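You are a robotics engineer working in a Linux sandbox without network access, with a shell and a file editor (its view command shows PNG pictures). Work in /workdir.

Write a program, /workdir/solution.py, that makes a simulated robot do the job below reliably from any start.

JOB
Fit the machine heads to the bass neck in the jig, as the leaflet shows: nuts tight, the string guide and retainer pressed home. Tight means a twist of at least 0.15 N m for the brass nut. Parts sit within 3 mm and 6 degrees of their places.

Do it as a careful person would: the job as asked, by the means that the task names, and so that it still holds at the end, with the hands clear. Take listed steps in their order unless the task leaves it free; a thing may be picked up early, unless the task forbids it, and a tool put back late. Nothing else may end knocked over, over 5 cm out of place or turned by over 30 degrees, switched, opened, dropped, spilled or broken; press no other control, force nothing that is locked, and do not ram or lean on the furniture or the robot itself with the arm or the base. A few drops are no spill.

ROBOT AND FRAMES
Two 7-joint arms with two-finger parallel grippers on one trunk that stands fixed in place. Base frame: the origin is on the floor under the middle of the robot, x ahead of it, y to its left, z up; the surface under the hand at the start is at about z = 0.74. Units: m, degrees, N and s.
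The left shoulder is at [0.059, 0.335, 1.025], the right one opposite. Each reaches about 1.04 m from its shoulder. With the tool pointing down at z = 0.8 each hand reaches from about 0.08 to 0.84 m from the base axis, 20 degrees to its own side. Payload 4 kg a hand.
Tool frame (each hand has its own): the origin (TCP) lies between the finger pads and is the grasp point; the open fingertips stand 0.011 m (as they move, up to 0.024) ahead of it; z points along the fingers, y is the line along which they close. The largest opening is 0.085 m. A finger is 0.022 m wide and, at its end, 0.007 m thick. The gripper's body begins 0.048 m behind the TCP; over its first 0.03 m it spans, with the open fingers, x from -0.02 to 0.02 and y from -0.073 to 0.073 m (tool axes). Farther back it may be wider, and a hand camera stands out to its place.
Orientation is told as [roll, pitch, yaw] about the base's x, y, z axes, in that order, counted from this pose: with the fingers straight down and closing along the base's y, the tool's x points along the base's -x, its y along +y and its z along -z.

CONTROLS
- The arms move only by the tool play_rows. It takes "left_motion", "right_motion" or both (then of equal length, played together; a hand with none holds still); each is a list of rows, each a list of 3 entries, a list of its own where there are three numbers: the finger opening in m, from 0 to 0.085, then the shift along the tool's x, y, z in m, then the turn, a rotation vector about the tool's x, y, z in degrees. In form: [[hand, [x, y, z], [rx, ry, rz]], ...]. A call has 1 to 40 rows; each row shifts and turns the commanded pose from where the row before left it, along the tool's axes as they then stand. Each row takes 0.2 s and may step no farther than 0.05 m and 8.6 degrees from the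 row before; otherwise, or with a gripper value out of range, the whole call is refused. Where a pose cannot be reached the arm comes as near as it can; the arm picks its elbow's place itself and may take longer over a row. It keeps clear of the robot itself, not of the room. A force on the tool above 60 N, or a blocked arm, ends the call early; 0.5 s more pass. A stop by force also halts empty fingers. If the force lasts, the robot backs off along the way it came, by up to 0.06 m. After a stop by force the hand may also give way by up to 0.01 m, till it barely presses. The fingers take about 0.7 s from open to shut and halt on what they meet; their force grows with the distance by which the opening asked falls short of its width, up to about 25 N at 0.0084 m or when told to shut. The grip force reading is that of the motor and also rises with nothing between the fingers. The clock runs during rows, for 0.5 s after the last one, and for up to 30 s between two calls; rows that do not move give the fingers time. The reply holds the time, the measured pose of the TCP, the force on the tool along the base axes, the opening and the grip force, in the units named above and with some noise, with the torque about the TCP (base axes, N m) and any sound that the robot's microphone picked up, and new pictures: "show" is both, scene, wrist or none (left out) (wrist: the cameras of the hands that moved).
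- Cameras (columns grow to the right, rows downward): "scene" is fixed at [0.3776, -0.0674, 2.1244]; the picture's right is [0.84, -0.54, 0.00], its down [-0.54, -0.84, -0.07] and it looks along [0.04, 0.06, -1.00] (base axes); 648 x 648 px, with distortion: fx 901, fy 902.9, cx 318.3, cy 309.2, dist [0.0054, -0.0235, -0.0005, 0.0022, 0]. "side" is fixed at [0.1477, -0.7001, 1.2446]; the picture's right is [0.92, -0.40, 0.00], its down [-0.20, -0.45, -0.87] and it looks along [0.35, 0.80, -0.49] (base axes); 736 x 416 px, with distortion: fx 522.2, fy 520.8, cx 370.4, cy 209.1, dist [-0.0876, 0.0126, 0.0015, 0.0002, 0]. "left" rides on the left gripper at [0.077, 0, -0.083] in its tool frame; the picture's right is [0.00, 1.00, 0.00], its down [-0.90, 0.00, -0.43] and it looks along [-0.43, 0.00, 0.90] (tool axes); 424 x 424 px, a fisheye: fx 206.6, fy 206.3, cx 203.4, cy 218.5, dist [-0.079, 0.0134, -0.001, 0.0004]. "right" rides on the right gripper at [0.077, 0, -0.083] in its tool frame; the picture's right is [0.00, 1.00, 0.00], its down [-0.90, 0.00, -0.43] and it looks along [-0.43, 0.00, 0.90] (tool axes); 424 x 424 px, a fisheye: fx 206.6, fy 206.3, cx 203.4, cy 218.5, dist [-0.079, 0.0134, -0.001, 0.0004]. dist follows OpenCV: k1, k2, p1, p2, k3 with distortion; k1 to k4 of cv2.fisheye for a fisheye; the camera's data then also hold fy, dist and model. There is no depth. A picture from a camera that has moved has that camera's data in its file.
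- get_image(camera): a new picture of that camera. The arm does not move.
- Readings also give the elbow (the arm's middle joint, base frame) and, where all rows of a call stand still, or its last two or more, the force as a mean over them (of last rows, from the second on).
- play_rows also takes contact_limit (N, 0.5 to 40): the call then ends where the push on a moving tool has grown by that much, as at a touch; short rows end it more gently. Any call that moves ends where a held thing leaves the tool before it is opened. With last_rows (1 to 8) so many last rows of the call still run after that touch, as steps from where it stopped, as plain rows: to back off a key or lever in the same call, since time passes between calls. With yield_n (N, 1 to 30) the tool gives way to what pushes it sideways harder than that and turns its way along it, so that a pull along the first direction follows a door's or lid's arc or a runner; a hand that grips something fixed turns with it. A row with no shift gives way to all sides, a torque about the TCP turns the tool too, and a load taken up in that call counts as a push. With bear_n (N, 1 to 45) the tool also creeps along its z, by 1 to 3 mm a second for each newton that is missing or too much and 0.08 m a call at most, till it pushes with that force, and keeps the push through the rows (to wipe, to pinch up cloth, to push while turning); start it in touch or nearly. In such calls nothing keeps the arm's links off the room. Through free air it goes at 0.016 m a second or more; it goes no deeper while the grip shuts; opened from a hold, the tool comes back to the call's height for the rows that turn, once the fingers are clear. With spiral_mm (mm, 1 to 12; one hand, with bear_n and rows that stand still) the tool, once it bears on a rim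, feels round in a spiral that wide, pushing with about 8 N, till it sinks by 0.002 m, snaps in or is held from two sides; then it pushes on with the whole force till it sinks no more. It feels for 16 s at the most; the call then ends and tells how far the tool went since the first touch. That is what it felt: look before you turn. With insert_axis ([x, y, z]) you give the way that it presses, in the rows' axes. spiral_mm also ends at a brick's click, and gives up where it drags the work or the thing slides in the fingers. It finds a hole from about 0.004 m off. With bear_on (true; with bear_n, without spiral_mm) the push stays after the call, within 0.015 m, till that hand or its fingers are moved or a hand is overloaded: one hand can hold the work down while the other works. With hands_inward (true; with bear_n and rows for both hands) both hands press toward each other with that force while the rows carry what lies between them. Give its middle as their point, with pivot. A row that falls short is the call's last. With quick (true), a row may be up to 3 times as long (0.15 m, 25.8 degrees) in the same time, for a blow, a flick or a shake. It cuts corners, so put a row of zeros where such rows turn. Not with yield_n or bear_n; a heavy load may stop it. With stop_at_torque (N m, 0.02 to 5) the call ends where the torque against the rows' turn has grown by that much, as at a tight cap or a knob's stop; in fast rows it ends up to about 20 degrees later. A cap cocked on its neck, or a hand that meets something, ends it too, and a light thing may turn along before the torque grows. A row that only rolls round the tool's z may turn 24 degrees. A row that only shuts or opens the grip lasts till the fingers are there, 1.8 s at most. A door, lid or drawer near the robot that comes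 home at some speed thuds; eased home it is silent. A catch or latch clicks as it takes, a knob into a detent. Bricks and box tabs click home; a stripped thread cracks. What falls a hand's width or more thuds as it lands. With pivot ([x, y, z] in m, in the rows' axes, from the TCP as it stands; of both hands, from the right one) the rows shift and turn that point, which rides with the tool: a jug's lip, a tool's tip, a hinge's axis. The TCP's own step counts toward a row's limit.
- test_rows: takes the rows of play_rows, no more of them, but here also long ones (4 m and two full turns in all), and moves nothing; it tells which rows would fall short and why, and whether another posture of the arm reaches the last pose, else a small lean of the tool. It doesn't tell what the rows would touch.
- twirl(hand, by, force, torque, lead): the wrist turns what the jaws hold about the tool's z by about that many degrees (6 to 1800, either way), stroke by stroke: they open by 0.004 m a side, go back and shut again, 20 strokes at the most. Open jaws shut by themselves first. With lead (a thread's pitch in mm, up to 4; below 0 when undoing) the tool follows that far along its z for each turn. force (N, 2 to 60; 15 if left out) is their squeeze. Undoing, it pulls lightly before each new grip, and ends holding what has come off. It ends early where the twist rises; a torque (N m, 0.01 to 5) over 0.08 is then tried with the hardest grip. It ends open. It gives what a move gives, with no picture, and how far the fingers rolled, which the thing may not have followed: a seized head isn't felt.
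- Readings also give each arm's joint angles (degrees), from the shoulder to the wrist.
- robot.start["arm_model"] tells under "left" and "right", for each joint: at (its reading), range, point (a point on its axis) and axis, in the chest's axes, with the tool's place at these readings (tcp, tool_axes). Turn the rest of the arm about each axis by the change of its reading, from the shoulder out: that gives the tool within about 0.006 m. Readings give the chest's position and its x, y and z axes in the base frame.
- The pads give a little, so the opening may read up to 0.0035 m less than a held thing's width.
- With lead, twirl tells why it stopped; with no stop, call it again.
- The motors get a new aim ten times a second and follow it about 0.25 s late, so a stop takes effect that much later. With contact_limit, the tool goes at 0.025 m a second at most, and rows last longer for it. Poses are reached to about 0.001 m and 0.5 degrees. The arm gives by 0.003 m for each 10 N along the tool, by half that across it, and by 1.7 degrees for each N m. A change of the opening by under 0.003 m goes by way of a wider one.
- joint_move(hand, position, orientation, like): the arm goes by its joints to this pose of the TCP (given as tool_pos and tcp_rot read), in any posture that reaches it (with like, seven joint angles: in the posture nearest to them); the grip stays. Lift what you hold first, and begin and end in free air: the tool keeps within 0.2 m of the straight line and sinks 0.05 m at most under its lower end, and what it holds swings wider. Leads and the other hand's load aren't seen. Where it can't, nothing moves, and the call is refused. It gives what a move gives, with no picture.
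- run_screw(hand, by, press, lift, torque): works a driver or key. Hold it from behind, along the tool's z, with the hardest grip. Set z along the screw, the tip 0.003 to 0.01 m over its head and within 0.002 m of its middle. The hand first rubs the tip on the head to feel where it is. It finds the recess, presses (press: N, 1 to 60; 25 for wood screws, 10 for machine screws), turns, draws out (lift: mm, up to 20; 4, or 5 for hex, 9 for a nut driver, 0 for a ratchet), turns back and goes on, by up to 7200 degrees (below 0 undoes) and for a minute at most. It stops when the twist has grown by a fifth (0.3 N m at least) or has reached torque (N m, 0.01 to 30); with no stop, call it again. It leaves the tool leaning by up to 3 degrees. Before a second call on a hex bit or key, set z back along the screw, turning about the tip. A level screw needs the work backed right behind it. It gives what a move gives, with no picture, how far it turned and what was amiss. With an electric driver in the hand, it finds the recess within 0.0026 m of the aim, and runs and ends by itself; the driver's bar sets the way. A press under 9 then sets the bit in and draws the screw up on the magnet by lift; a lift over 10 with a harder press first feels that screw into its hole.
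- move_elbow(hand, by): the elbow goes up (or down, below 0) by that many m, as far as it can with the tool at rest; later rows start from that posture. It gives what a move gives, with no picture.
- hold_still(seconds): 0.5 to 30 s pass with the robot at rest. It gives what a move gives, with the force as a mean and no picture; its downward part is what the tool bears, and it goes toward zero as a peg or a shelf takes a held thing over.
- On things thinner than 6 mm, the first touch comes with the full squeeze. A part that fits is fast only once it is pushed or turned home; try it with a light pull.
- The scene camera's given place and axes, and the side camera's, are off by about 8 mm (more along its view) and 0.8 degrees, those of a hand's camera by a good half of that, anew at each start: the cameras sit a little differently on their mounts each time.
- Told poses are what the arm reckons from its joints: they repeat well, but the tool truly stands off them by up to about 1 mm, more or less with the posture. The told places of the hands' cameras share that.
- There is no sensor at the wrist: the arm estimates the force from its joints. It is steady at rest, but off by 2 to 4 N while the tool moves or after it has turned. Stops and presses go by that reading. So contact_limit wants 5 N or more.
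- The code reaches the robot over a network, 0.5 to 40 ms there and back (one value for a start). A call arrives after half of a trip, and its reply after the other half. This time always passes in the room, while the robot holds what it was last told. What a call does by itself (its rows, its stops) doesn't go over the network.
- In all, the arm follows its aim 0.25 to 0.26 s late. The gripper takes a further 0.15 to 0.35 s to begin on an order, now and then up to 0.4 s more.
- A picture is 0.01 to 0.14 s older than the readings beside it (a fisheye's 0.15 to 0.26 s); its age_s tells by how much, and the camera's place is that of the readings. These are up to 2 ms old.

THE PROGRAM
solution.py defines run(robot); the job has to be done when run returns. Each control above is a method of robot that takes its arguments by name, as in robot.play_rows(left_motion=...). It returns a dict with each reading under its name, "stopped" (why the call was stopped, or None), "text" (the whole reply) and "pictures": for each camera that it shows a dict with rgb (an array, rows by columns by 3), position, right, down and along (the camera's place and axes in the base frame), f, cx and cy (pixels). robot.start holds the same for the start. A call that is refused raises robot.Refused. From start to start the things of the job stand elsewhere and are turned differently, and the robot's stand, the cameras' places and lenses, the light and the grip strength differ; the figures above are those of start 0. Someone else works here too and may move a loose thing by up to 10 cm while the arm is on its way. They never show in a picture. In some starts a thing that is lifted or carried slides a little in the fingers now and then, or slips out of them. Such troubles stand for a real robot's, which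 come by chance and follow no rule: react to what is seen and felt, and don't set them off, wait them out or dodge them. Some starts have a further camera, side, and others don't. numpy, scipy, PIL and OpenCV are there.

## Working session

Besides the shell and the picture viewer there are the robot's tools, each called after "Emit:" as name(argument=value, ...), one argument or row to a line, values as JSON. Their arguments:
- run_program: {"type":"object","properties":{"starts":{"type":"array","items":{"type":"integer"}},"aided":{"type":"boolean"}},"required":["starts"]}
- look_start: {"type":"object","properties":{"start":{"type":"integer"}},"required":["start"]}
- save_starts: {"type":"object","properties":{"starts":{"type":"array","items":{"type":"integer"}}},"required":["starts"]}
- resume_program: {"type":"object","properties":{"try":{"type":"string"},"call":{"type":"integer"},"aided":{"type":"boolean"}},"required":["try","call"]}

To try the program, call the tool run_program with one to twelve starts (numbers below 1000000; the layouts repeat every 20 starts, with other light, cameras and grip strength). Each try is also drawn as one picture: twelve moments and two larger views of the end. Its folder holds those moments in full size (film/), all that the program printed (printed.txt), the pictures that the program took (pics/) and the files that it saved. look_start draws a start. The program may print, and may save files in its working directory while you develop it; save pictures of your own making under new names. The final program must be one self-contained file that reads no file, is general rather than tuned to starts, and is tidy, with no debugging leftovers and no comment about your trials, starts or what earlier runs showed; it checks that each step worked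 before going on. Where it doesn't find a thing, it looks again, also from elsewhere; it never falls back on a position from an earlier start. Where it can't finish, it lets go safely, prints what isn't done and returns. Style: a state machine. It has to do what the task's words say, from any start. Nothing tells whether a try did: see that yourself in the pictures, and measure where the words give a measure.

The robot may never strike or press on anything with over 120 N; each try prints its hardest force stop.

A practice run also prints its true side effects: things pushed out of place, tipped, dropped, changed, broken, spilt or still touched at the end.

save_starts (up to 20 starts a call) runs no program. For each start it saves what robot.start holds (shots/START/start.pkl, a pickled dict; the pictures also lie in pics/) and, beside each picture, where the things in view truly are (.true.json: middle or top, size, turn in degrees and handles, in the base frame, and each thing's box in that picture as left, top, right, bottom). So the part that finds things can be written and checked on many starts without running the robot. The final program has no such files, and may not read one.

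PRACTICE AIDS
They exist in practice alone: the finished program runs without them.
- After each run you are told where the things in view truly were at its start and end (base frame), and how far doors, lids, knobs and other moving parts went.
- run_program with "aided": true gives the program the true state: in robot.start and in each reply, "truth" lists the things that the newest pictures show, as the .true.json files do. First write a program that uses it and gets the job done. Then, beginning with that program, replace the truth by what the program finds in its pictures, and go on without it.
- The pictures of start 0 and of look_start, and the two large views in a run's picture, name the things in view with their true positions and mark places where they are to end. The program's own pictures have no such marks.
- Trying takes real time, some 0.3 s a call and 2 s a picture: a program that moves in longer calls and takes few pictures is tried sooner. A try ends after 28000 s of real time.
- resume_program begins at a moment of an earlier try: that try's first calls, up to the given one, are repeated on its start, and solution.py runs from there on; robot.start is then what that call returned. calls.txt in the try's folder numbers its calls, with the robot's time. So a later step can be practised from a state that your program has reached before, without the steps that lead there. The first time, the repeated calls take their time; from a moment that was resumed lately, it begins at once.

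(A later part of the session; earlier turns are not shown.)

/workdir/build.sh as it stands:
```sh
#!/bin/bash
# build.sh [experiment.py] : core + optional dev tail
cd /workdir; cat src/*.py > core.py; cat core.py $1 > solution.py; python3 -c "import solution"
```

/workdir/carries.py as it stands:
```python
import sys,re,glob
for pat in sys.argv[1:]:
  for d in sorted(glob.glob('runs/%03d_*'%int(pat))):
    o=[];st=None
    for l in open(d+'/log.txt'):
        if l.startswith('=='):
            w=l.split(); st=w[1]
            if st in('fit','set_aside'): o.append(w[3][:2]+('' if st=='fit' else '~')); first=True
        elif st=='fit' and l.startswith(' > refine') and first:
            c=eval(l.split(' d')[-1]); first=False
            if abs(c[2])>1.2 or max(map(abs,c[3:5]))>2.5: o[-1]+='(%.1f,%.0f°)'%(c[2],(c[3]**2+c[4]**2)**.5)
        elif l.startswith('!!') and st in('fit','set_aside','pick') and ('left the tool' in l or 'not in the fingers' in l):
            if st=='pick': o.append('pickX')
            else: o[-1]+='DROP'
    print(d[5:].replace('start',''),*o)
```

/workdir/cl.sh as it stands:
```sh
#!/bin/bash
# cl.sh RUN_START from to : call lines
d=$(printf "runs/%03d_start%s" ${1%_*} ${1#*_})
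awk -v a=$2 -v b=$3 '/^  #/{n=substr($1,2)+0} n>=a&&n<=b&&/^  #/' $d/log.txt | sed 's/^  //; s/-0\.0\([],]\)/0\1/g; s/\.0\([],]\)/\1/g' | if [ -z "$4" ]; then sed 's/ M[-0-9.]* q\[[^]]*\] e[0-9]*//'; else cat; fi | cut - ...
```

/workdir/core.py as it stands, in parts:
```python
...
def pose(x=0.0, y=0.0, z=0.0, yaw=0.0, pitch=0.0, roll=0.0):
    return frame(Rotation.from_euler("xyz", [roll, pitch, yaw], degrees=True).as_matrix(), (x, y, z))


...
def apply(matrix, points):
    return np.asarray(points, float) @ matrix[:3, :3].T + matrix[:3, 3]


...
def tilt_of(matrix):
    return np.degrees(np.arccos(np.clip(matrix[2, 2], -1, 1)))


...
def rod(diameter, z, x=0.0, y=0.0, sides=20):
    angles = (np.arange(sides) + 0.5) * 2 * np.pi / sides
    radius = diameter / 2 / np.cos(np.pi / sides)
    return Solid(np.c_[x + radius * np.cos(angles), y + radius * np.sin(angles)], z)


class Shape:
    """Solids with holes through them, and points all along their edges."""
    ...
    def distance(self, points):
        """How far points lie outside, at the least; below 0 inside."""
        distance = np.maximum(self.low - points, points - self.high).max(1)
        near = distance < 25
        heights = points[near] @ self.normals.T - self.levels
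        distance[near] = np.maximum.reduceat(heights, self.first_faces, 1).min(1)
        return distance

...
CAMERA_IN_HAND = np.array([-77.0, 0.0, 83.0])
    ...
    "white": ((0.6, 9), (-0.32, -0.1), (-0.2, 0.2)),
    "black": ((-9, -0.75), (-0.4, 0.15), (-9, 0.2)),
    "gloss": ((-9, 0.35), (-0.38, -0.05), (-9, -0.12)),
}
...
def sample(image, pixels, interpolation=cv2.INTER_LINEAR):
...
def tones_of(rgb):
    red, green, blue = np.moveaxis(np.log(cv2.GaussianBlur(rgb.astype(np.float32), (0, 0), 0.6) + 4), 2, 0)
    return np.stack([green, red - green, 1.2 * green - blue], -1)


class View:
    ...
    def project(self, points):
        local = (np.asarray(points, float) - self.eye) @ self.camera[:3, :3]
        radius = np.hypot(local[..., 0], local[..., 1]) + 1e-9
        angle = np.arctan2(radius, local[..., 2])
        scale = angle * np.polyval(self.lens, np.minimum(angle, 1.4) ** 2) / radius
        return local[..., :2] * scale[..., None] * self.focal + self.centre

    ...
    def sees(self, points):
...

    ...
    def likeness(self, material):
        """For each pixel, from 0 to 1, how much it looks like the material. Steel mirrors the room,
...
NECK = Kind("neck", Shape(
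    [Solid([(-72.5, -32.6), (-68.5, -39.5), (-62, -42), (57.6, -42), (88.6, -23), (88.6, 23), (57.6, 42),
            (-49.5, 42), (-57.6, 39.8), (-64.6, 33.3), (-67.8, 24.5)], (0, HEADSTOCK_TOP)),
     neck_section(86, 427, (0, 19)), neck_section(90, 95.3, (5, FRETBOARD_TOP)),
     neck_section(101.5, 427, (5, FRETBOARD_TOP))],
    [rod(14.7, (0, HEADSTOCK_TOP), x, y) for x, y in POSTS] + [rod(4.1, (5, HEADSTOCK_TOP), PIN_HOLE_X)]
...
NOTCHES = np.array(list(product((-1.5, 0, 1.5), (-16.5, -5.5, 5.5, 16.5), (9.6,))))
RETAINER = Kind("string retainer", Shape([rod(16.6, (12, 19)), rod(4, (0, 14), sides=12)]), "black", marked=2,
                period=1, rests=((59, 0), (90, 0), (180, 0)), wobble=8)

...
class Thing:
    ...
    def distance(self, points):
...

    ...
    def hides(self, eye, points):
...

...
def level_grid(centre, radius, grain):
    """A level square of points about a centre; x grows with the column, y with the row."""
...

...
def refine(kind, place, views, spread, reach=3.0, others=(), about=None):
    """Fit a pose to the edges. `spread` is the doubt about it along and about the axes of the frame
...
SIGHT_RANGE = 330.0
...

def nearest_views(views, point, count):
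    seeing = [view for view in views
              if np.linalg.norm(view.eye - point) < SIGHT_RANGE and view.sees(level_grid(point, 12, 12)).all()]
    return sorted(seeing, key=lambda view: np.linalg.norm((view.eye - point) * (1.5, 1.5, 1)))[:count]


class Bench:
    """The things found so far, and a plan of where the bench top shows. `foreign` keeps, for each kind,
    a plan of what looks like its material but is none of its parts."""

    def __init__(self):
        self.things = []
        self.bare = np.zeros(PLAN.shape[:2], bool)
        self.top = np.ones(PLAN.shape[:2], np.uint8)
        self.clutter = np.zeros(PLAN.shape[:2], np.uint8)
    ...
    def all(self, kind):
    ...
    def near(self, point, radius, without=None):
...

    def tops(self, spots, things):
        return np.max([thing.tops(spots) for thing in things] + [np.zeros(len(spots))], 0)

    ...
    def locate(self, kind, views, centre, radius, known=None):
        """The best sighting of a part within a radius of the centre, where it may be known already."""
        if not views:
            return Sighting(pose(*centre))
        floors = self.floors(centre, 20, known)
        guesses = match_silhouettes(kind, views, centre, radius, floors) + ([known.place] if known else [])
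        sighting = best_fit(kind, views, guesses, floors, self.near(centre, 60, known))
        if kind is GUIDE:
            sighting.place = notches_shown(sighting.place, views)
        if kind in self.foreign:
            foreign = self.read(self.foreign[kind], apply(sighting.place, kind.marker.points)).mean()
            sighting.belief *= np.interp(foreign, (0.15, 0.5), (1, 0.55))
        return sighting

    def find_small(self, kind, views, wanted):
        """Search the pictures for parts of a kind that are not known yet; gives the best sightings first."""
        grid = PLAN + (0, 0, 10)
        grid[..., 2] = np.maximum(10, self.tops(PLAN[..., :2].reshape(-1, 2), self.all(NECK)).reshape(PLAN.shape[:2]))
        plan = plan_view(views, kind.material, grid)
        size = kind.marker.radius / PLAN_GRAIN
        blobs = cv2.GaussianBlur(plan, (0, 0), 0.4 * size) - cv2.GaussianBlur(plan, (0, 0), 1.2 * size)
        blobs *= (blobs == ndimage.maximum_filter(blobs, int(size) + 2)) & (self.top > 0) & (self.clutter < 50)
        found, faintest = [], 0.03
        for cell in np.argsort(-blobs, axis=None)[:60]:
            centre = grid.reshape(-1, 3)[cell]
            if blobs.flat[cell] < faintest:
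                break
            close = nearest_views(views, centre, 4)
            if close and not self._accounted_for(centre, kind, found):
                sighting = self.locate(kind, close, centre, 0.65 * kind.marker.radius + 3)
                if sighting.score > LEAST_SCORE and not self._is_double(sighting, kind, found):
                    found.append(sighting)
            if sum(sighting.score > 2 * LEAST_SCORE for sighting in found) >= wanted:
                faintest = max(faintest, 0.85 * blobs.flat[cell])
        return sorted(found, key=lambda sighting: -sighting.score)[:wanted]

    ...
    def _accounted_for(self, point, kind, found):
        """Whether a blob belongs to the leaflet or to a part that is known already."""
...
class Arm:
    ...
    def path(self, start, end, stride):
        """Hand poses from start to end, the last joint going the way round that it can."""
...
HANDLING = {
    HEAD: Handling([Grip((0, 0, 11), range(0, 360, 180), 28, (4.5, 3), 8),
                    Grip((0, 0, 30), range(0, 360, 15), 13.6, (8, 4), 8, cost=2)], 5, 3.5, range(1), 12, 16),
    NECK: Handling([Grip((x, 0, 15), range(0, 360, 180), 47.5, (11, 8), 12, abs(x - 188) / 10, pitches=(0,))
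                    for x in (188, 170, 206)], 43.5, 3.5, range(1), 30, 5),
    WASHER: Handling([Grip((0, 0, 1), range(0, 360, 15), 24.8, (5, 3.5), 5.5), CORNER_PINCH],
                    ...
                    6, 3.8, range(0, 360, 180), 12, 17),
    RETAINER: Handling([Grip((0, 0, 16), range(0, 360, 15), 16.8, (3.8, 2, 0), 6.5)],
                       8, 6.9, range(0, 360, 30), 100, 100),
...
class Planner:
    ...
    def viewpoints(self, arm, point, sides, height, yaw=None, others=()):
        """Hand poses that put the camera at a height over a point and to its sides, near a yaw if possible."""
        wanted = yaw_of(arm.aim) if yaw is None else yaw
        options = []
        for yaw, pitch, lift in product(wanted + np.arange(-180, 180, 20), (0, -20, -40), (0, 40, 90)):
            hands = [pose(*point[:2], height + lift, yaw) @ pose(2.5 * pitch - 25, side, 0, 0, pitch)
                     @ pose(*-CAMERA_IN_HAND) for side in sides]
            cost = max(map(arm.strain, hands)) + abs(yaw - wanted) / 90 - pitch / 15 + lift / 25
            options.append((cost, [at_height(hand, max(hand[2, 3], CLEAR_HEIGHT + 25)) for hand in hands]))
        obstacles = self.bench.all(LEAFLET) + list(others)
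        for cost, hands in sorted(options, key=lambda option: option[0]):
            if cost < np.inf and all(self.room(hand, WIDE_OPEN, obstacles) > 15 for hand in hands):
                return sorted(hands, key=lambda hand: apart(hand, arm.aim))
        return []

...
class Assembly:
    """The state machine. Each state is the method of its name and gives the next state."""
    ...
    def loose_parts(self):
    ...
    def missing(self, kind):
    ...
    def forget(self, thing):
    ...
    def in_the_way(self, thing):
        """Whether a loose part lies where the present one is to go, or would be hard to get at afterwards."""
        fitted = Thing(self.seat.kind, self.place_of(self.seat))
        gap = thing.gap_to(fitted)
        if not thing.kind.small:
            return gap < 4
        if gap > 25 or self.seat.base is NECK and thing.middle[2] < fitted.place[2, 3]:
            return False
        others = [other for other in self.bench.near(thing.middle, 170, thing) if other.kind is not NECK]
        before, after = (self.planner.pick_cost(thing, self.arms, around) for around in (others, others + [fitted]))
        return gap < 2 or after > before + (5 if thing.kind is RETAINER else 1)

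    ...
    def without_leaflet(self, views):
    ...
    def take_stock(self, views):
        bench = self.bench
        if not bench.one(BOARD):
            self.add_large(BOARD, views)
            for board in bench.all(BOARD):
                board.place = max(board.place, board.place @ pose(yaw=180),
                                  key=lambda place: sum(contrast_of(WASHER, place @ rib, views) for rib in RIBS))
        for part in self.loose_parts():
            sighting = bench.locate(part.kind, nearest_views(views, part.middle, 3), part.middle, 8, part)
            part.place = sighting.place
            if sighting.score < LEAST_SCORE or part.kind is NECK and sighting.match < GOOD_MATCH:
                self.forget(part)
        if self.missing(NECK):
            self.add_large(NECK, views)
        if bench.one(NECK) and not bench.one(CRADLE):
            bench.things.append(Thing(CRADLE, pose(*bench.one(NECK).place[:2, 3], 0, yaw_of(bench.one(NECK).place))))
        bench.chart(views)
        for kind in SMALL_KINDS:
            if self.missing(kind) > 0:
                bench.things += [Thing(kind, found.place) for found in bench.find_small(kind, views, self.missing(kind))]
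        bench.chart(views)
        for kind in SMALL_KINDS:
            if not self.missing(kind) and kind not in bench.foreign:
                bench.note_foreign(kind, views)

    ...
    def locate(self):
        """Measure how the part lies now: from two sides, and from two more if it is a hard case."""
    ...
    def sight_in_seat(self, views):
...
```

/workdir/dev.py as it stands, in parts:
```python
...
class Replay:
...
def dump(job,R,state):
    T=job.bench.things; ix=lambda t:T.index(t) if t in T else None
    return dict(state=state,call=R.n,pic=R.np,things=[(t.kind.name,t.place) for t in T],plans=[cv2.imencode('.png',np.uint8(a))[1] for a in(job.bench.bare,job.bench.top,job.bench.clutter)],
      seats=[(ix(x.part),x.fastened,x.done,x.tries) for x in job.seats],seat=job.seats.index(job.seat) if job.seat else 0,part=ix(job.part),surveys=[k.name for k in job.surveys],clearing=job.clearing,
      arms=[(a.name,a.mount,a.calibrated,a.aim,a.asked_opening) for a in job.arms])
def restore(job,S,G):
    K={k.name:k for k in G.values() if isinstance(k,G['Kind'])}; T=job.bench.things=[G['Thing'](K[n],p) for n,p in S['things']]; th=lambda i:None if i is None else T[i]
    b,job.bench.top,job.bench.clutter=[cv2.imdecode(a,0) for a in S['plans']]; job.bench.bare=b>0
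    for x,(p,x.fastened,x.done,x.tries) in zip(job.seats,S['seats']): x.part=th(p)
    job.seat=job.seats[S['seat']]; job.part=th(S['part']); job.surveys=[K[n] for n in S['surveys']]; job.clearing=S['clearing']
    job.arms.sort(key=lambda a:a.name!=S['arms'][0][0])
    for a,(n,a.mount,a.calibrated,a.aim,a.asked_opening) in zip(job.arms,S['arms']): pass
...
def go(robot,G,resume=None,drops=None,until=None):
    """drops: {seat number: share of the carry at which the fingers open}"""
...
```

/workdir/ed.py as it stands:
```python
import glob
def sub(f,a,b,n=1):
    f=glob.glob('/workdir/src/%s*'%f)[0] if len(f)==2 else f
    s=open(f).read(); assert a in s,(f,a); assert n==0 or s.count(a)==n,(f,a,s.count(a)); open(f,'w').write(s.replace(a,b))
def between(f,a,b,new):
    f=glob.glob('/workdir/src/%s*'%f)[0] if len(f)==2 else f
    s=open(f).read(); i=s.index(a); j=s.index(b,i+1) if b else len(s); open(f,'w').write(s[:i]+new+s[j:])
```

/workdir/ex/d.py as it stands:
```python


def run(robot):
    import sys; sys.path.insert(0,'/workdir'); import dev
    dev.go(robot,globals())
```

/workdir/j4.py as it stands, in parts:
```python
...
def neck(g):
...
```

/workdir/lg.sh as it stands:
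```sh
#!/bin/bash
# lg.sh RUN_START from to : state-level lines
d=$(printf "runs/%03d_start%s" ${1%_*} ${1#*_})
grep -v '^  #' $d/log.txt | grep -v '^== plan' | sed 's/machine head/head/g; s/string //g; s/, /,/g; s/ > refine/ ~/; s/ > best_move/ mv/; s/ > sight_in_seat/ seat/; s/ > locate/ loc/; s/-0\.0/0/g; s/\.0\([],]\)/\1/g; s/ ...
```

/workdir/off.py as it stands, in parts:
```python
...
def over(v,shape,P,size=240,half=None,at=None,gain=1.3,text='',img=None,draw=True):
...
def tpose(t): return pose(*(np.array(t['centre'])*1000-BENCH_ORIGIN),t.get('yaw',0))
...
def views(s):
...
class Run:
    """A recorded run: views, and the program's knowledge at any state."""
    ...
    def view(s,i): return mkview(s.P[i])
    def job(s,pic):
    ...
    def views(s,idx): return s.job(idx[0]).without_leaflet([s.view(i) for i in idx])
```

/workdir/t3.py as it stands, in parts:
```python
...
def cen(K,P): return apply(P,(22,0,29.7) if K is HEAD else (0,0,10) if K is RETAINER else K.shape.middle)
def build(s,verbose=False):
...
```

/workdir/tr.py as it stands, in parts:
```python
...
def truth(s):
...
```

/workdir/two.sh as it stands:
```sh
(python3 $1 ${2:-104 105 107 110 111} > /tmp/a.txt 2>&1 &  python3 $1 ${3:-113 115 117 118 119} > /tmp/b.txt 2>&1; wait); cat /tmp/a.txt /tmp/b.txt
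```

```bash
cd /workdir && ./cl.sh 20_139 1118 1128; cat > z2.py <<'E'
from off import *
R=Run('20_139')
P=pose(470.8,-50.8,0); Q=pose(467,-53.7,1.7,71.6,59)
ims=[];ims2=[]
for i in (189,190,191,192,193,213,214,223,224,225,226,227,243,244,279,280):
    v,=R.views([i]); p=P if i<224 else Q
    ims.append(over(v,RETAINER.shape,p,225,half=28,text=i,draw=False,gain=2)); ims2.append(over(v,RETAINER.shape,p,225,half=28,img=np.dstack([v.likeness('black')*150]*3)))
cv2.imwrite('v/a.png',np.vstack([np.hstack(x[k:k+8]) for k in (0,8) for x in (ims,ims2)]))
E
python3 z2.py
```

```text
#1118 PIC 222 left locate
#1119 1891s l pick/move [8] p[474.6,-50.4,76.2] r[0,0,0.6] w30.5/0 F[-3,-1,1]
#1120 PIC 223 left pick
#1121 1893s l pick/feel_to [7, 6] p[474.6,-50.8,52.3] r[0,0,0.5] w30.5/0 F[0,-1,0]
#1122 1894s l pick/home_in/move [2] p[474.7,-50.9,52.5] r[0,0,0.5] w30.5/0 F[1,0,-1]
#1123 1895s l pick/home_in/move [2] p[474.7,-50.8,52.5] r[0,0,0.5] w30.5/0 F[1,1,-1]
#1124 1898s l pick/feel_to [9, 6] p[474.2,-50.8,39.8] r[0,0.1,0.5] w30.5/0 F[-1,1,1]
#1125 1899s l pick/grip [2] p[474.9,-50.6,42.1] r[0,0,0.5] w7.3/1 F[-2,1,2]
#1126 1900s l recover/grip [2] p[474.9,-50.5,42] r[0,0,0.5] w7.3/1 F[-1,0,3]
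#1127 1901s l recover/let_go/grip [2] p[473.9,-50.7,40.1] r[0,0,0.5] w30.0/0 F[-1,-1,-1]
#1128 1903s l let_go/withdraw/rise [7] p[474.2,-50.1,107] r[0,0,0.5] w30.0/0 F[0,0,0]
```

View /workdir/v/a.png

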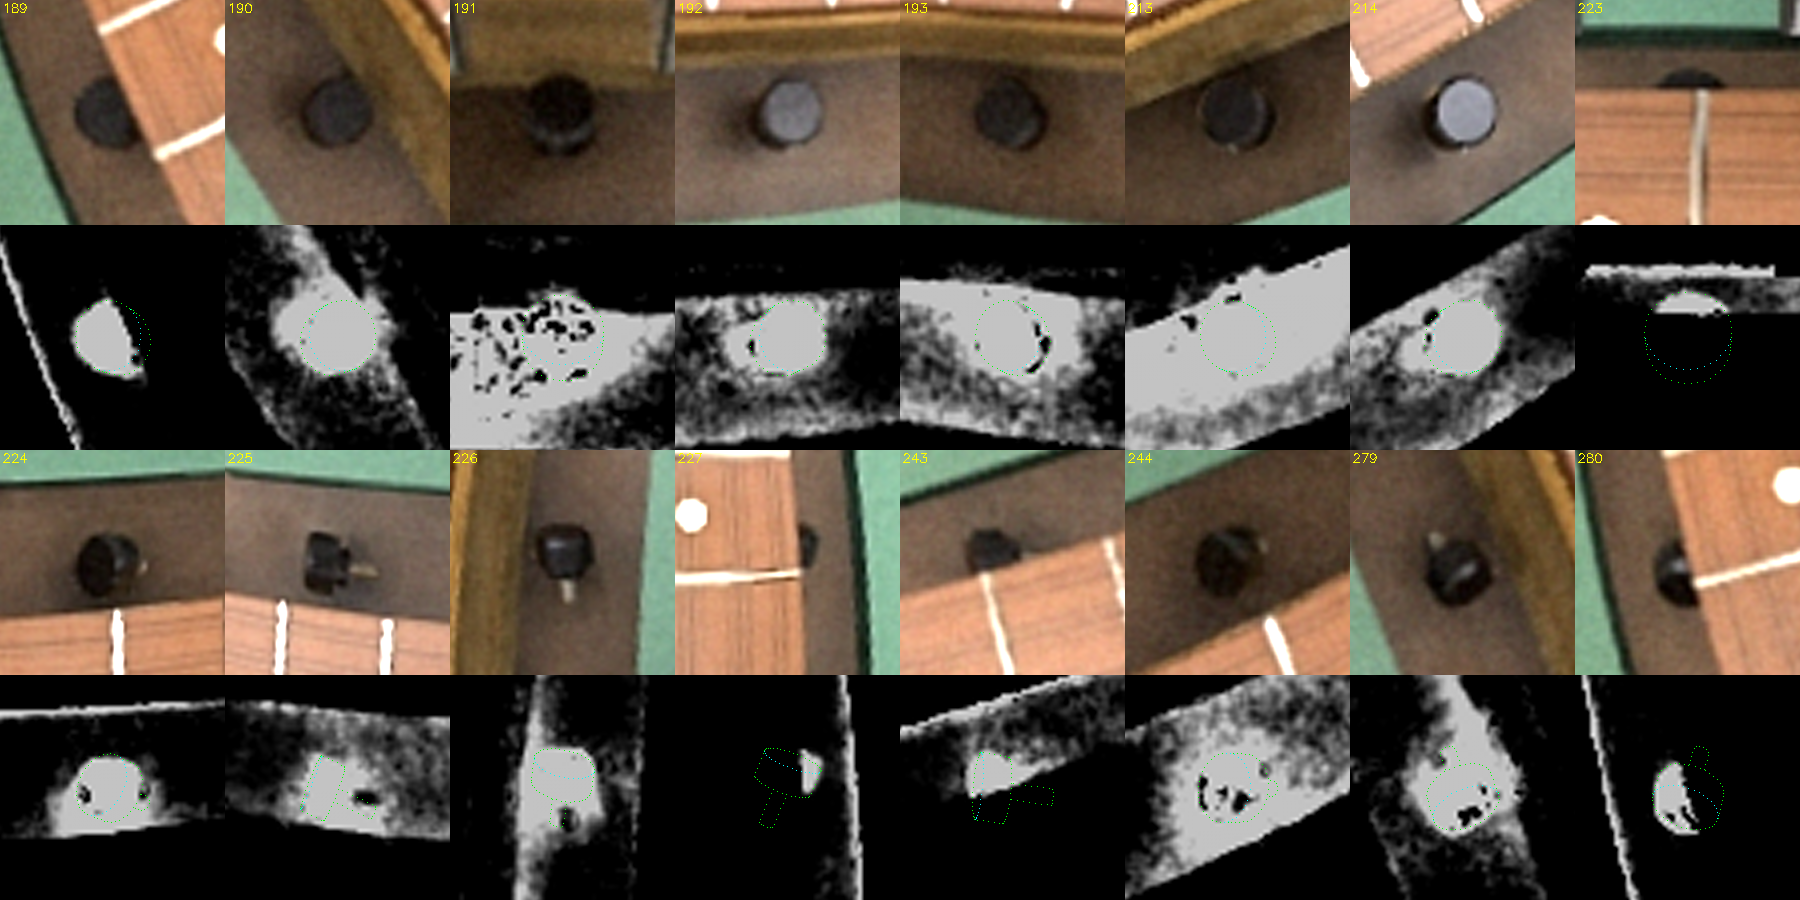

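```bash
cd /workdir && cat > z2.py <<'E'
from off import *
rows=[]
for r in ('20_139','20_127','20_124','20_116','19_102','19_109'):
    R=Run(r); out=[]
    for i,p in enumerate(R.P):
        T=[t for t in p['truth'] or() if 'retainer' in t['name']]
        if not T or i<16: continue
        c=tpose(T[0])[:3,3]
        if T[0]['tilt']>5 or c[2]>12: continue
        v=R.view(i); c=c+(0,0,9)
        if np.linalg.norm(v.eye-c)>290 or not v.sees(level_grid(c,20,20)).all(): continue
        j=R.job(i)
        if any(t.hides(v.eye,level_grid(c,8,8).reshape(-1,3)).any() for t in j.bench.things if not t.kind.small): continue
        t=tones_of(v.rgb)-v.bench_tone
        a=np.median(sample(t,v.project(level_grid(c,4,1))).reshape(-1,3),0)
        ring=np.array([apply(pose(yaw=y),(13,0,0))+c for y in range(0,360,10)]); b=np.median(sample(t,v.project(ring)),0)
        out.append(np.r_[a,b,a-b])
    out=np.array(out); print(r,len(out)); print(out[np.argsort(out[:,0])][np.linspace(0,len(out)-1,7).astype(int)]); del R
E
python3 z2.py
```

```text
20_139 61
[[-2.12  0.16 -0.23 -1.38  0.11  0.01 -0.74  0.05 -0.24]
 [-1.43 -0.08 -0.37 -0.81  0.03 -0.07 -0.63 -0.11 -0.3 ]
 [-1.11 -0.15 -0.4  -0.72 -0.01 -0.12 -0.39 -0.14 -0.27]
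 [-0.78 -0.18 -0.38 -0.43 -0.   -0.06 -0.35 -0.18 -0.32]
 [-0.58 -0.2  -0.34 -0.71  0.01 -0.12  0.13 -0.21 -0.22]
 [-0.28 -0.19 -0.3  -0.18 -0.04 -0.09 -0.1  -0.15 -0.21]
 [ 0.16 -0.21 -0.22 -0.28 -0.07 -0.15  0.44 -0.14 -0.07]]
20_127 17
[[-1.34 -0.04 -0.34 -0.51  0.02 -0.06 -0.84 -0.05 -0.28]
 [-1.16 -0.05 -0.35 -0.62  0.03 -0.08 -0.54 -0.08 -0.28]
 [-0.89 -0.13 -0.36 -0.11  0.01 -0.   -0.78 -0.14 -0.35]
 [-0.84 -0.17 -0.38 -0.15 -0.   -0.02 -0.69 -0.16 -0.37]
 [-0.53 -0.16 -0.33 -0.57  0.02 -0.09  0.04 -0.18 -0.24]
 [-0.23 -0.19 -0.28  0.05 -0.01 -0.04 -0.28 -0.18 -0.24]
 [ 0.59 -0.21 -0.13  0.15 -0.03 -0.03  0.44 -0.18 -0.1 ]]
20_124 49
[[-1.51 -0.14 -0.49 -0.09 -0.01 -0.04 -1.43 -0.13 -0.45]
 [-0.9  -0.12 -0.31 -0.2   0.   -0.04 -0.69 -0.13 -0.27]
 [-0.71 -0.18 -0.35 -0.06 -0.01 -0.04 -0.65 -0.17 -0.31]
 [-0.51 -0.21 -0.35  0.06 -0.03 -0.03 -0.57 -0.18 -0.31]
 [-0.35 -0.21 -0.33  0.14 -0.04 -0.04 -0.48 -0.17 -0.29]
 [-0.18 -0.2  -0.27  0.03 -0.01 -0.01 -0.22 -0.19 -0.26]
 [ 0.36 -0.22 -0.19  0.29 -0.05 -0.02  0.07 -0.17 -0.17]]
20_116 29
[[-1.14 -0.15 -0.41 -0.33  0.02 -0.03 -0.81 -0.17 -0.37]
 [-0.91 -0.18 -0.36 -0.23  0.01 -0.   -0.68 -0.19 -0.35]
 [-0.8  -0.18 -0.38 -0.12 -0.02 -0.06 -0.67 -0.16 -0.32]
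 [-0.64 -0.18 -0.38 -0.11 -0.   -0.03 -0.53 -0.18 -0.35]
 [-0.53 -0.19 -0.33 -0.04 -0.03 -0.05 -0.49 -0.16 -0.28]
 [-0.3  -0.2  -0.33  0.1  -0.02 -0.02 -0.4  -0.18 -0.31]
 [-0.13 -0.21 -0.29  0.14 -0.04 -0.04 -0.27 -0.17 -0.25]]
19_102 58
[[-1.11 -0.14 -0.4  -0.21  0.02 -0.02 -0.9  -0.16 -0.38]
 [-0.97 -0.17 -0.36 -0.6   0.04 -0.06 -0.37 -0.21 -0.29]
 [-0.9  -0.15 -0.34 -0.2   0.03  0.02 -0.71 -0.19 -0.36]
 [-0.85 -0.14 -0.34 -0.25  0.03 -0.02 -0.6  -0.17 -0.32]
 [-0.78 -0.15 -0.31 -0.3   0.02 -0.03 -0.49 -0.17 -0.28]
 [-0.65 -0.17 -0.36 -0.04 -0.01 -0.04 -0.61 -0.16 -0.32]
 [ 0.17 -0.19 -0.21  0.09 -0.   -0.02  0.08 -0.19 -0.2 ]]
19_109 9
[[-0.93 -0.14 -0.37 -0.13  0.01 -0.01 -0.81 -0.15 -0.36]
 [-0.92 -0.17 -0.38 -0.13 -0.   -0.02 -0.79 -0.17 -0.37]
 [-0.87 -0.18 -0.4  -0.03 -0.01 -0.03 -0.84 -0.17 -0.37]
 [-0.75 -0.18 -0.39  0.01 -0.02 -0.02 -0.76 -0.17 -0.36]
 [-0.68 -0.17 -0.38 -0.    0.   -0.01 -0.67 -0.18 -0.37]
 [-0.28 -0.19 -0.29  0.04 -0.03 -0.04 -0.32 -0.16 -0.25]
 [ 0.51 -0.22 -0.18  0.15 -0.06 -0.06  0.36 -0.16 -0.12]]
```

```bash
cd /workdir && cat > /tmp/e.py <<'E'
from ed import *
sub('20','"black": ((-9, -0.75), (-0.4, 0.15), (-9, 0.2)),','"black": ((-9, -1.2), (-0.4, 0.3), (-9, 0.2)),')
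sub('20','"gloss": ((-9, 0.35), (-0.38, -0.05), (-9, -0.12)),','"gloss": ((-9, 0.35), (-0.38, -0.02), (-9, -0.19)),')
sub('25','''Shape([rod(16.6, (12, 19)), rod(4, (0, 14), sides=12)]), "black", marked=2,
                period=1,''','''Shape([rod(16.6, (12, 19)), rod(9, (8.3, 14)), rod(4, (0, 10), sides=12)]),
                "black", marked=2, period=1,''')
sub('60','16.8, (3.8, 2, 0), 6.5)','16.8, (4.2, 2.6), 6.5)')
between('40','def nearest_views','class Bench','')
sub('40','''    def tops(self, spots, things):''','''    def behind_neck(self, eye, point):
        """Whether the neck stands between an eye and a place beside it."""
        around = level_grid(point, 6, 6).reshape(-1, 3)
        return any(neck.distance(around).min() > 0 and neck.hides(eye, around).any() for neck in self.all(NECK))

    def nearest_views(self, views, point, count):
        seeing = [view for view in views
                  if np.linalg.norm(view.eye - point) < SIGHT_RANGE and view.sees(level_grid(point, 12, 12)).all()]
        clear = [view for view in seeing if not self.behind_neck(view.eye, point)]
        return sorted(clear or seeing, key=lambda view: np.linalg.norm((view.eye - point) * (1.5, 1.5, 1)))[:count]

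    def tops(self, spots, things):''')
sub('40','''        if not views:
            return Sighting''','''        views = self.nearest_views(views, centre, 4)
        if not views:
            return Sighting''')
sub('40','''            close = nearest_views(views, centre, 4)
            if close and not self._accounted_for(centre, kind, found):
                sighting = self.locate(kind, close, centre,''','''            if not self._accounted_for(centre, kind, found):
                sighting = self.locate(kind, views, centre,''')
sub('70','nearest_views(views, part.middle, 3), part.middle','views, part.middle')
sub('60','''- pitch / 15 + lift / 25
''','''- pitch / 15 + lift / 25
            cost += sum(2 * self.bench.behind_neck(apply(hand, CAMERA_IN_HAND), point) for hand in hands)
''')
sub('70','after > before + (5 if thing.kind is RETAINER else 1)','after > before + 1.5')
E
cp core.py /tmp/old_core.py; python3 - < /tmp/e.py; ./build.sh ex/d.py
cat > rt.py <<'E'
"""Replay every locate/search/survey/check of the named kind in recorded runs against the truth."""
from off import *
from t3 import cen
import sys,warnings; warnings.simplefilter('ignore')
K=[k for k in HANDLING if sys.argv[1] in k.name][0]
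for r in sys.argv[2:]:
    R=Run(r); print(r,end=': ')
    for a,b in zip(R.S,R.S[1:]):
        if b['pic']==a['pic'] or a['state'] not in('locate','search','survey','check','pick'): continue
        if a['state']!='survey' and (a['part'] is None or a['things'][a['part']][0]!=K.name): continue
        import dev,core
        j=Assembly(dev.Replay(R.d)); dev.restore(j,b if a['state']=='survey' else a,vars(core)); V=j.without_leaflet([R.view(i) for i in range(a['pic'],b['pic'])])
        T=list({tuple(t['centre']):t for v in V for t in v.p['truth'] if t['name'].endswith(K.name)}.values())
        if a['state']=='locate': F=[j.bench.locate(K,V,j.part.middle,14,j.part)]
        elif a['state']=='pick': F=[refine(K,j.part.place,V,(0.7,0.7,0,0,0,2),3,j.bench.near(j.part.middle,70,j.part))]
        elif a['state']=='check': F=[j.sight_in_seat(V)]
        else:
            for t in ([j.part] if a['state']=='search' else [t for t in j.loose_parts() if t.kind is K]): j.forget(t)
            F=j.bench.find_small(K,V,j.missing(K)+1)
        o=[]
        for f in F:
            t=min(T,key=lambda t:np.linalg.norm(tpose(t)[:3,3]-cen(K,f.place)),default=dict(centre=[0,0,0],tilt=0)); e=np.linalg.norm(tpose(t)[:3,3]-cen(K,f.place))
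            o.append('%.2f'%f.score+('' if e<2 and abs(tilt_of(f.place)-t['tilt'])<5 else '(e%.0f t%.0f/%d)'%(e,tilt_of(f.place),t['tilt'])))
        print(a['state'][:3]+str(a['pic']),*o,end=' | ',flush=True)
    print(); del R
E
sh two.sh "rt.py retainer" "20_139 20_124" "19_109 20_127 20_116"
```

```text
20_139: sur15 0.52 0.18(e592 t59/0) | sur61 0.52 0.16(e589 t90/0) | sur99 0.52 0.15(e590 t59/0) | loc189 0.54 | pic191 0.32 | loc192 0.38 | sea194 0.31 | sur198 0.41 0.16(e593 t59/0) | loc213 0.31 | sea215 0.37 | loc219 0.59 | pic223 0.10 | sea224 0.28(e2 t59/59) | sur228 0.26(e3 t59/59) 0.18(e584 t90/59) | loc243 0.49 | sea245 0.44 | sur249 0.23(e5 t59/59) | sur264 0.30 0.17(e587 t59/59) | loc279 0.23(e2 t59/59) | sea283 0.18(e4 t59/59) | sur287 0.32(e5 t59/59) 0.18(e497 t59/59) | 
20_124: sur15 0.56 0.18(e912 t0/0) | sur63 0.41 0.19(e913 t0/0) | loc87 0.67 | pic89 0.71 | sea90 0.58 0.18(e323 t90/0) | loc169 0.68 | pic171 0.72 | che173 0.38 | che175 0.31 | 
19_109: sur15 0.55 0.19(e873 t0/0) | sur66 0.42 0.18(e840 t59/0) | loc81 0.63 | pic83 0.00(e71 t0/58) | loc84 0.00(e75 t0/59) | sea86 0.37 | sur90 0.35 0.14(e766 t59/59) | loc181 0.17(e819 t90/59) | sea183 0.41(e788 t59/59) 0.40(e755 t59/59) | loc187 0.00(e742 t0/59) | sea189 0.19(e776 t90/59) | sur193 0.36 0.16(e769 t59/59) | loc208 0.16(e901 t90/59) | sea210 0.36(e792 t59/59) 0.29(e755 t59/59) | loc214 0.00(e806 t0/59) | sea216 0.17(e817 t90/59) | sur220 0.44 0.19(e777 t90/59) | loc235 0.15(e901 t90/59) | sea237 0.29(e758 t59/59) 0.26(e793 t59/59) | loc241 0.00(e746 t0/59) | sea243 0.17(e773 t90/59) | loc247 0.14(e819 t59/59) | sea249 0.27(e779 t59/59) 0.20(e745 t59/59) | sur253 0.37 0.16(e766 t59/59) | loc268 0.14(e859 t90/59) | sea272 0.30(e712 t59/59) 0.28(e750 t59/59) | loc276 0.00(e757 t0/59) | sea278 0.22(e893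 t90/59) 0.18(e773 t90/59) | loc282 0.13(e810 t59/59) | sea284 0.38(e787 t59/59) 0.29(e716 t59/59) | loc288 0.14(e779 t59/59) | sea290 0.41(e765 t59/59) 0.40(e733 t59/59) | loc294 0.14(e860 t90/59) | sea296 0.40(e818 t59/59) 0.32(e780 t59/59) | loc300 0.00(e778 t0/59) | 
20_127: sur15 0.46 0.15(e774 t59/0) | sur70 0.44 0.15(e772 t90/0) | loc178 0.45 | pic180 0.54 | loc181 0.50 | pic185 0.00 | che187 0.23 | che189 0.22 | 
20_116: sur15 0.40 0.17(e686 t59/0) | sur81 0.49 | loc185 0.60 | pic187 0.36 | che189 0.30 | che191 0.28 | 
```

```bash
cd /workdir && grep "^== locate" runs/020_start124/log.txt | cut -c1-60 | tr '\n' ';'; cat > mk.sh <<'E'
#!/bin/bash
# mk.sh "python args for dev.go": build with a dev tail
cat > /tmp/tail.py <<EE


def run(robot):
    import sys; sys.path.insert(0,'/workdir'); import dev
    dev.go(robot,globals(),$1)
EE
./build.sh /tmp/tail.py
E
chmod +x mk.sh
cat > /tmp/e.py <<'E'
from ed import *
sub('dev.py',"return dict(state=state,call=R.n,","return dict(foreign={k.name:cv2.imencode('.png',np.uint8(a*31+.5))[1] for k,a in job.bench.foreign.items()} if state in('locate','search','survey') else {},state=state,call=R.n,")
sub('dev.py',"    for x,(p,x.fastened","    job.bench.foreign={K[n]:np.float32(cv2.imdecode(a,0)/31) for n,a in S.get('foreign',{}).items()}\n    for x,(p,x.fastened")
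E
python3 - < /tmp/e.py; df -h /workdir | tail -1; du -sh runs
```

```text
== locate head0 head #63 pic30 105s cpu30;== locate head1 head #93 pic36 171s cpu32;== locate head2 nut #127 pic42 222s cpu39;== locate head2 head #156 pic51 275s cpu43;== locate head3 head #185 pic57 319s cpu44;== locate neck4 nut #241 pic78 400s cpu62;== locate neck4 retainer #272 pic87 471s cpu75;== locate neck4 neck #301 pic94 526s cpu76;== locate washer5 washer #335 pic101 582s cpu78;== locate washer6 washer #372 pic107 630s cpu80;== locate washer7 washer #404 pic113 674s cpu81;== locate washer8 washer #451 pic119 733s cpu82;== locate nut9 nut #479 pic125 776s cpu83;== locate nut10 nut #610 pic134 981s cpu86;== locate nut11 nut #749 pic143 1206s cpu88;== locate nut12 nut #885 pic152 1413s cpu90;== locate guide13 guide #1019 pic161 1624s cpu93;== locate retainer14 retainer #1064 pic169 1685s cpu95;/dev/vda        252G  3.4G   78G   5% /
1.8G	runs
```

```bash
cd /workdir && ./mk.sh "resume=('/workdir/runs/020_start124',335),drops={5:0.0,6:0.35,7:0.7,8:0.9,9:0.1,10:0.6,11:0.8,12:0.93,13:0.2,14:0.5}"
```

```text
(no output)
```

Emit:
resume_program(
  try="020_start124",
  call=335,
  aided=true,
)

```text
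start 124: the program ran to its end; ended at 1972 s after 707 calls; force stops 0; side effects: none; picture: runs/021_start124/film.png
truly, at the start (base frame, m): machine head middle [0.626, 0.258, 0.77], turned -8.0 degrees; machine head middle [0.366, 0.298, 0.77], turned 24.0 degrees; machine head middle [0.397, 0.21, 0.77], turned 94.0 degrees; machine head middle [0.502, 0.153, 0.77], turned -38.0 degrees; bass neck middle [0.292, -0.154, 0.774], turned -90.0 degrees; washer middle [0.558, -0.134, 0.758], turned -93.0 degrees; washer middle [0.555, -0.188, 0.758], turned -93.0 degrees; washer middle [0.552, -0.242, 0.758], turned -93.0 degrees; washer middle [0.549, -0.296, 0.758], turned -93.0 degrees; brass nut middle [0.52, -0.08, 0.744], turned 104.0 degrees; brass nut middle [0.227, -0.095, 0.744], turned -142.0 degrees; brass nut middle [0.372, 0.038, 0.75], turned 164.0 degrees; brass nut middle [0.464, -0.153, 0.751], turned -136.0 degrees; white string guide middle [0.304, 0.132, 0.745], turned 33.0 degrees; black string retainer middle [0.439, -0.397, 0.75], turned 145.0 degrees; green parts board middle [0.531, -0.253, 0.748], turned -93.0 degrees
truly, at the end (base frame, m): machine head middle [0.389, 0.065, 0.782], turned -90.0 degrees; machine head middle [0.389, 0.002, 0.782], turned -90.0 degrees; machine head middle [0.482, 0.065, 0.782], turned 90.0 degrees; machine head middle [0.481, 0.001, 0.782], turned 90.0 degrees; bass neck middle [0.435, -0.146, 0.78], turned -90.0 degrees; washer middle [0.459, 0.065, 0.784], turned -140.0 degrees; washer middle [0.46, 0.001, 0.784], turned -85.0 degrees; washer middle [0.412, 0.001, 0.784], turned -83.0 degrees; washer middle [0.436, 0.049, 0.784], turned -66.0 degrees; brass nut middle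 [0.52, -0.08, 0.744], turned 104.0 degrees; brass nut middle [0.227, -0.095, 0.744], turned -142.0 degrees; brass nut middle [0.387, 0.168, 0.744], turned -120.0 degrees; brass nut middle [0.542, 0.134, 0.744], turned -30.0 degrees; white string guide middle [0.304, 0.132, 0.745], turned 33.0 degrees; black string retainer middle [0.463, 0.162, 0.75], turned -170.0 degrees; black power plug middle [0.412, 0.526, 0.746], turned -90.0 degrees
done 8 of 15; setbacks 27
```

```bash
cd /workdir; python3 carries.py 21; ./lg.sh 21_124 1 130 150 | grep -v "^== recover\|^SAY fit\|~ neck\|leaflet"
```

```text
021_124 waDROP pickX wa~ wa pickX pickX pickX waDROP wa waDROP pickX wa~ pickX wa waDROP pickX pickX pickX
== locate washer5 washer #0 pic0 582s
 loc washer [557.9,-134,17,-2.2,0] 0.79=0.82*0.96 err[-0.1,0,0] t0
 mv right cost 0.1/0.2 w25/36 [557.9,-134,36.7,-167.2,0] -> [459.9,0.4,70.2,-135.5,0]
== pick washer5 washer #4 pic2 586s
 ~ washer [557.6,-134.1,17,-2.2,0] 0.75=0.84*0.90 err[-0.4,-0.1,0] t0 d[-0.3,-0.1,0,0,0,0]
== fit washer5 washer #11 pic3 598s
SAY TEST DROP
!! fit Setback('the washer is not in the fingers')
== search washer5 washer #17 pic3 606s
 > find_small washer [555.9,-125.4,15,98.9,23.9] 0.65=0.70*0.93 err[-0.1,0,-0.1] t23
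== locate washer5 washer #25 pic7 616s
 loc washer [556.1,-125.2,15.3,99,22.9] 0.70=0.74*0.95 err[0,0.2,0.3] t23
 loc washer [555.6,-125,14.8,86.7,23.9] 0.65=0.72*0.90 err[-0.4,0.4,-0.3] t23
 mv left cost 3.5/3.9 w24/35 [555.5,-114.6,39,87,2.1] -> [612,175.5,29.3,90,0]
== pick washer5 washer #33 pic11 629s
 ~ washer [555.5,-125.2,14.8,86.5,23.9] 0.65=0.73*0.88 err[-0.5,0.2,-0.3] t23 d[-0.2,-0.2,0,0,0,-0.1]
!! pick Setback('the washer is not in the fingers')
SAY pick: the washer is not in the fingers
== search washer5 washer #43 pic12 651s
 > find_small washer [567.5,-108.6,5.2,98.4,27.6] 0.53=0.60*0.89 err[-0.5,-0.2,-0.9] t30
== locate washer5 washer #51 pic16 661s
 loc washer [567.5,-108.9,5.5,98.7,27.9] 0.59=0.61*0.96 err[-0.5,-0.4,-0.6] t30
 loc washer [567.7,-108.9,5.8,98.6,28.5] 0.60=0.63*0.95 err[-0.3,-0.4,-0.3] t30
 mv left cost 4.4/4.9 w24/35 [568.3,-96.5,29.1,84,3.9] -> [612,175.5,29.3,90,0]
== pick washer5 washer #59 pic20 668s
 ~ washer [566.6,-109.1,5.8,98.5,28.5] 0.43=0.57*0.75 err[-1.3,-0.7,-0.3] t30 d[-1.1,-0.2,0,0,0,-0.1]
== set_aside washer5 washer #72 pic21 688s
== search washer5 washer #76 pic21 700s
 > find_small washer [611.6,164.8,0,-0.1,0] 0.69=0.78*0.89 err[-0.4,-0.2,0] t0
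== locate washer5 washer #84 pic25 710s
 loc washer [556.7,-188.7,17,-70.7,0] 0.79=0.83*0.96 err[-0.3,0.3,0] t0
 mv right cost 0.1/0.2 w25/36 [556.7,-188.7,36.7,-175.7,0] -> [459.9,0.4,70.2,-165.5,0]
== pick washer5 washer #89 pic27 722s
 ~ washer [556.5,-188.8,17,-70.7,0] 0.76=0.85*0.90 err[-0.5,0.2,0] t0 d[-0.1,-0.1,0,0,0,0]
== fit washer5 washer #100 pic28 737s
 ~ washer [459.5,0,81.3,-60.6,0.6] 0.25=0.42*0.59 err[0.5,0,0.3] t0 d[0,-0.1,0.5,-0.1,0.4,0]
== check washer5 washer #106 pic29 749s
 seat washer [459.6,1.1,42.9,-89.7,0] 0.35=0.45*0.79 err[-0.4,0.1,-0.1] t0 off[-0.2,0.5,0,0,0,0.9]
== locate washer6 washer #110 pic31 753s
 loc washer [612,165.6,0,-1.3,0] 0.69=0.77*0.91 err[0,0.6,0] t0
 mv left cost 4.3/7.7 w24/35 [612.1,165.8,26.4,43.7,25] -> [460.6,64.7,76.8,14.5,25]
== pick washer6 washer #114 pic33 758s
 ~ washer [611.2,164.8,0,-1.2,0] 0.79=0.86*0.92 err[-0.8,-0.2,0] t0 d[-0.8,-0.8,0,0,0,0]
!! pick Setback('the washer is not in the fingers')
SAY pick: the washer is not in the fingers
== search washer6 washer #131 pic34 789s
 > find_small washer [616.8,158.9,0,-0.9,0] 0.72=0.78*0.92 err[-0.2,-0.1,0] t0
== locate washer6 washer #139 pic38 800s
 loc washer [616.9,159,0,0.3,0] 0.73=0.79*0.92 err[-0.1,0,0] t0
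 loc washer [616.8,158.9,0,0.6,0] 0.73=0.80*0.91 err[-0.2,-0.1,0] t0
 mv left cost 3.7/7.1 w24/35 [617,159.1,26.4,-119.4,25] -> [460.6,64.7,76.8,-150.5,25]
== pick washer6 washer #147 pic42 808s
 ~ washer [616.9,159.9,0,0.6,0] 0.67=0.80*0.84 err[-0.1,0.9,0] t0 d[0.1,1.1,0,0,0,0]
!! pick Setback('the washer is not in the fingers')
SAY pick: the washer is not in the fingers
== search washer6 washer #157 pic43 826s
 > find_small washer [615.7,159.3,0,-0.5,0] 0.73=0.78*0.94 err[-0.3,-0.7,0] t0
== locate washer6 washer #165 pic47 835s
 loc washer [615.8,159.3,0,-1.1,0] 0.75=0.80*0.95 err[-0.2,-0.7,0] t0
 loc washer [615.7,159.3,0,-2.1,0] 0.75=0.80*0.93 err[-0.3,-0.7,0] t0
 mv left cost 3.7/7.1 w24/35 [615.9,159.5,26.4,-137.1,25] -> [460.6,64.7,76.8,-165.5,25]
== pick washer6 washer #173 pic51 844s
 ~ washer [615.7,159.7,0,-2.1,0] 0.56=0.63*0.88 err[-0.3,-0.3,0] t0 d[-0.1,0.5,0,0,0,0]
!! pick Setback('the washer is not in the fingers')
SAY pick: the washer is not in the fingers
== search washer6 washer #184 pic52 862s
 > find_small washer [631.9,149.5,0,-1.2,0] 0.70=0.76*0.92 err[-0.1,-0.5,0] t0
== locate washer6 washer #192 pic56 870s
 loc washer [631.9,149.5,0,-0.1,0] 0.74=0.78*0.94 err[-0.1,-0.5,0] t0
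 loc washer [631.9,149.5,0,-1.7,0] 0.74=0.78*0.94 err[-0.1,-0.5,0] t0
 mv left cost 3.7/7.1 w24/35 [631.7,149.6,26.4,148.3,25] -> [460.2,64.8,76.8,119.5,25]
== pick washer6 washer #200 pic60 880s
 ~ washer [631.4,149.7,0,-1.7,0] 0.75=0.82*0.92 err[-0.6,-0.3,0] t0 d[-0.5,0.3,0,0,0,0]
== fit washer6 washer #213 pic61 899s
SAY TEST DROP
!! fit Setback('the washer is not in the fingers')
== search washer6 washer #219 pic61 907s
 > find_small washer [571.6,120.2,0,0,0] 0.70=0.76*0.92 err[-0.4,-0.8,0] t0
== locate washer6 washer #227 pic65 917s
 loc washer [571.8,120.5,0,-2.4,0] 0.76=0.82*0.93 err[-0.2,-0.5,0] t0
 mv left cost 3.7/7.1 w24/35 [571.5,120.5,26.4,177.6,25] -> [460.1,64.7,76.8,149.5,25]
== pick washer6 washer #231 pic67 921s
 ~ washer [571.4,121,0,-2.4,0] 0.75=0.83*0.91 err[-0.6,0,0] t0 d[-0.4,0.5,0,0,0,0]
== fit washer6 washer #238 pic68 937s
 ~ washer [460.2,64.2,79.8,-30.8,0.3] 0.36=0.48*0.75 err[0.2,0.2,0.8] t0 d[-0.2,0.2,-0.2,0.2,0.2,-0.1]
== check washer6 washer #258 pic69 962s
 seat washer [458.3,64.1,42.9,-89.5,0] 0.39=0.48*0.82 err[-0.7,-0.9,-0.1] t0 off[-2.1,-0.2,0,0,0,1]
== locate washer7 washer #262 pic71 967s
 loc washer [553.3,-242.7,17,1.6,0] 0.77=0.82*0.94 err[0.3,0.3,0] t0
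 mv right cost 0.1/0.2 w25/36 [553.3,-242.7,36.8,-178.4,0] -> [411.9,0.7,70.2,-150.5,0]
== pick washer7 washer #267 pic73 976s
 ~ washer [553.6,-242.9,17,1.6,0] 0.80=0.85*0.94 err[0.6,0.1,0] t0 d[0.2,-0.2,0,0,0,0]
== fit washer7 washer #280 pic74 995s
SAY TEST DROP
!! fit Setback('the washer is not in the fingers')
== search washer7 washer #286 pic74 1004s
 > find_small washer [450.2,-64.8,51.9,0.4,9.6] 0.51=0.67*0.91 err[0.2,-0.6,-0.1] t10
== locate washer7 washer #294 pic78 1014s
 loc washer [450.3,-64.7,52,-0.3,8.8] 0.54=0.70*0.92 err[0.3,-0.5,-0.1] t10
 loc washer [450.2,-64.5,51.9,31.4,9.9] 0.43=0.64*0.81 err[0.2,-0.4,-0.1] t10
 mv right cost 3.8/5.5 w24/35 [451.3,-60.1,77.9,-15.7,26.3] -> [412.1,0.7,76.8,-15.5,25]
== pick washer7 washer #302 pic82 1028s
 ~ washer [449.9,-64.2,51.9,31.5,9.9] 0.60=0.65*0.93 err[-0.1,0,-0.1] t10 d[-0.3,0.3,0,0,0,0]
!! pick Setback('the washer is not in the fingers')
SAY pick: the washer is not in the fingers
== search washer7 washer #316 pic83 1057s
 > find_small washer [452.3,-57.4,48.5,45.5,27.9] 0.55=0.65*0.85 err[-0.4,0,-0.7] t28
== locate washer7 washer #324 pic87 1068s
 loc washer [452.3,-57.6,48.6,43.8,28.4] 0.69=0.74*0.93 err[-0.4,-0.2,-0.5] t28
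 loc washer [452.4,-57.5,48.6,43.6,28.5] 0.69=0.76*0.92 err[-0.3,-0.1,-0.5] t28
 mv left cost 3.3/3.7 w24/35 [459.7,-47.6,72,58,4.1] -> [612,175.5,29.3,90,0]
== pick washer7 washer #332 pic91 1077s
 ~ washer [452.6,-57.9,48.6,43.6,28.5] 0.42=0.53*0.79 err[-0.1,-0.5,-0.5] t28 d[0.2,-0.4,0,0,0,0.1]
== set_aside washer7 washer #340 pic92 1098s
== search washer7 washer #344 pic92 1108s
 > find_small washer [612.1,163.2,0,1.3,0] 0.73=0.78*0.93 err[0.1,-0.8,0] t0
== locate washer7 washer #352 pic96 1118s
```

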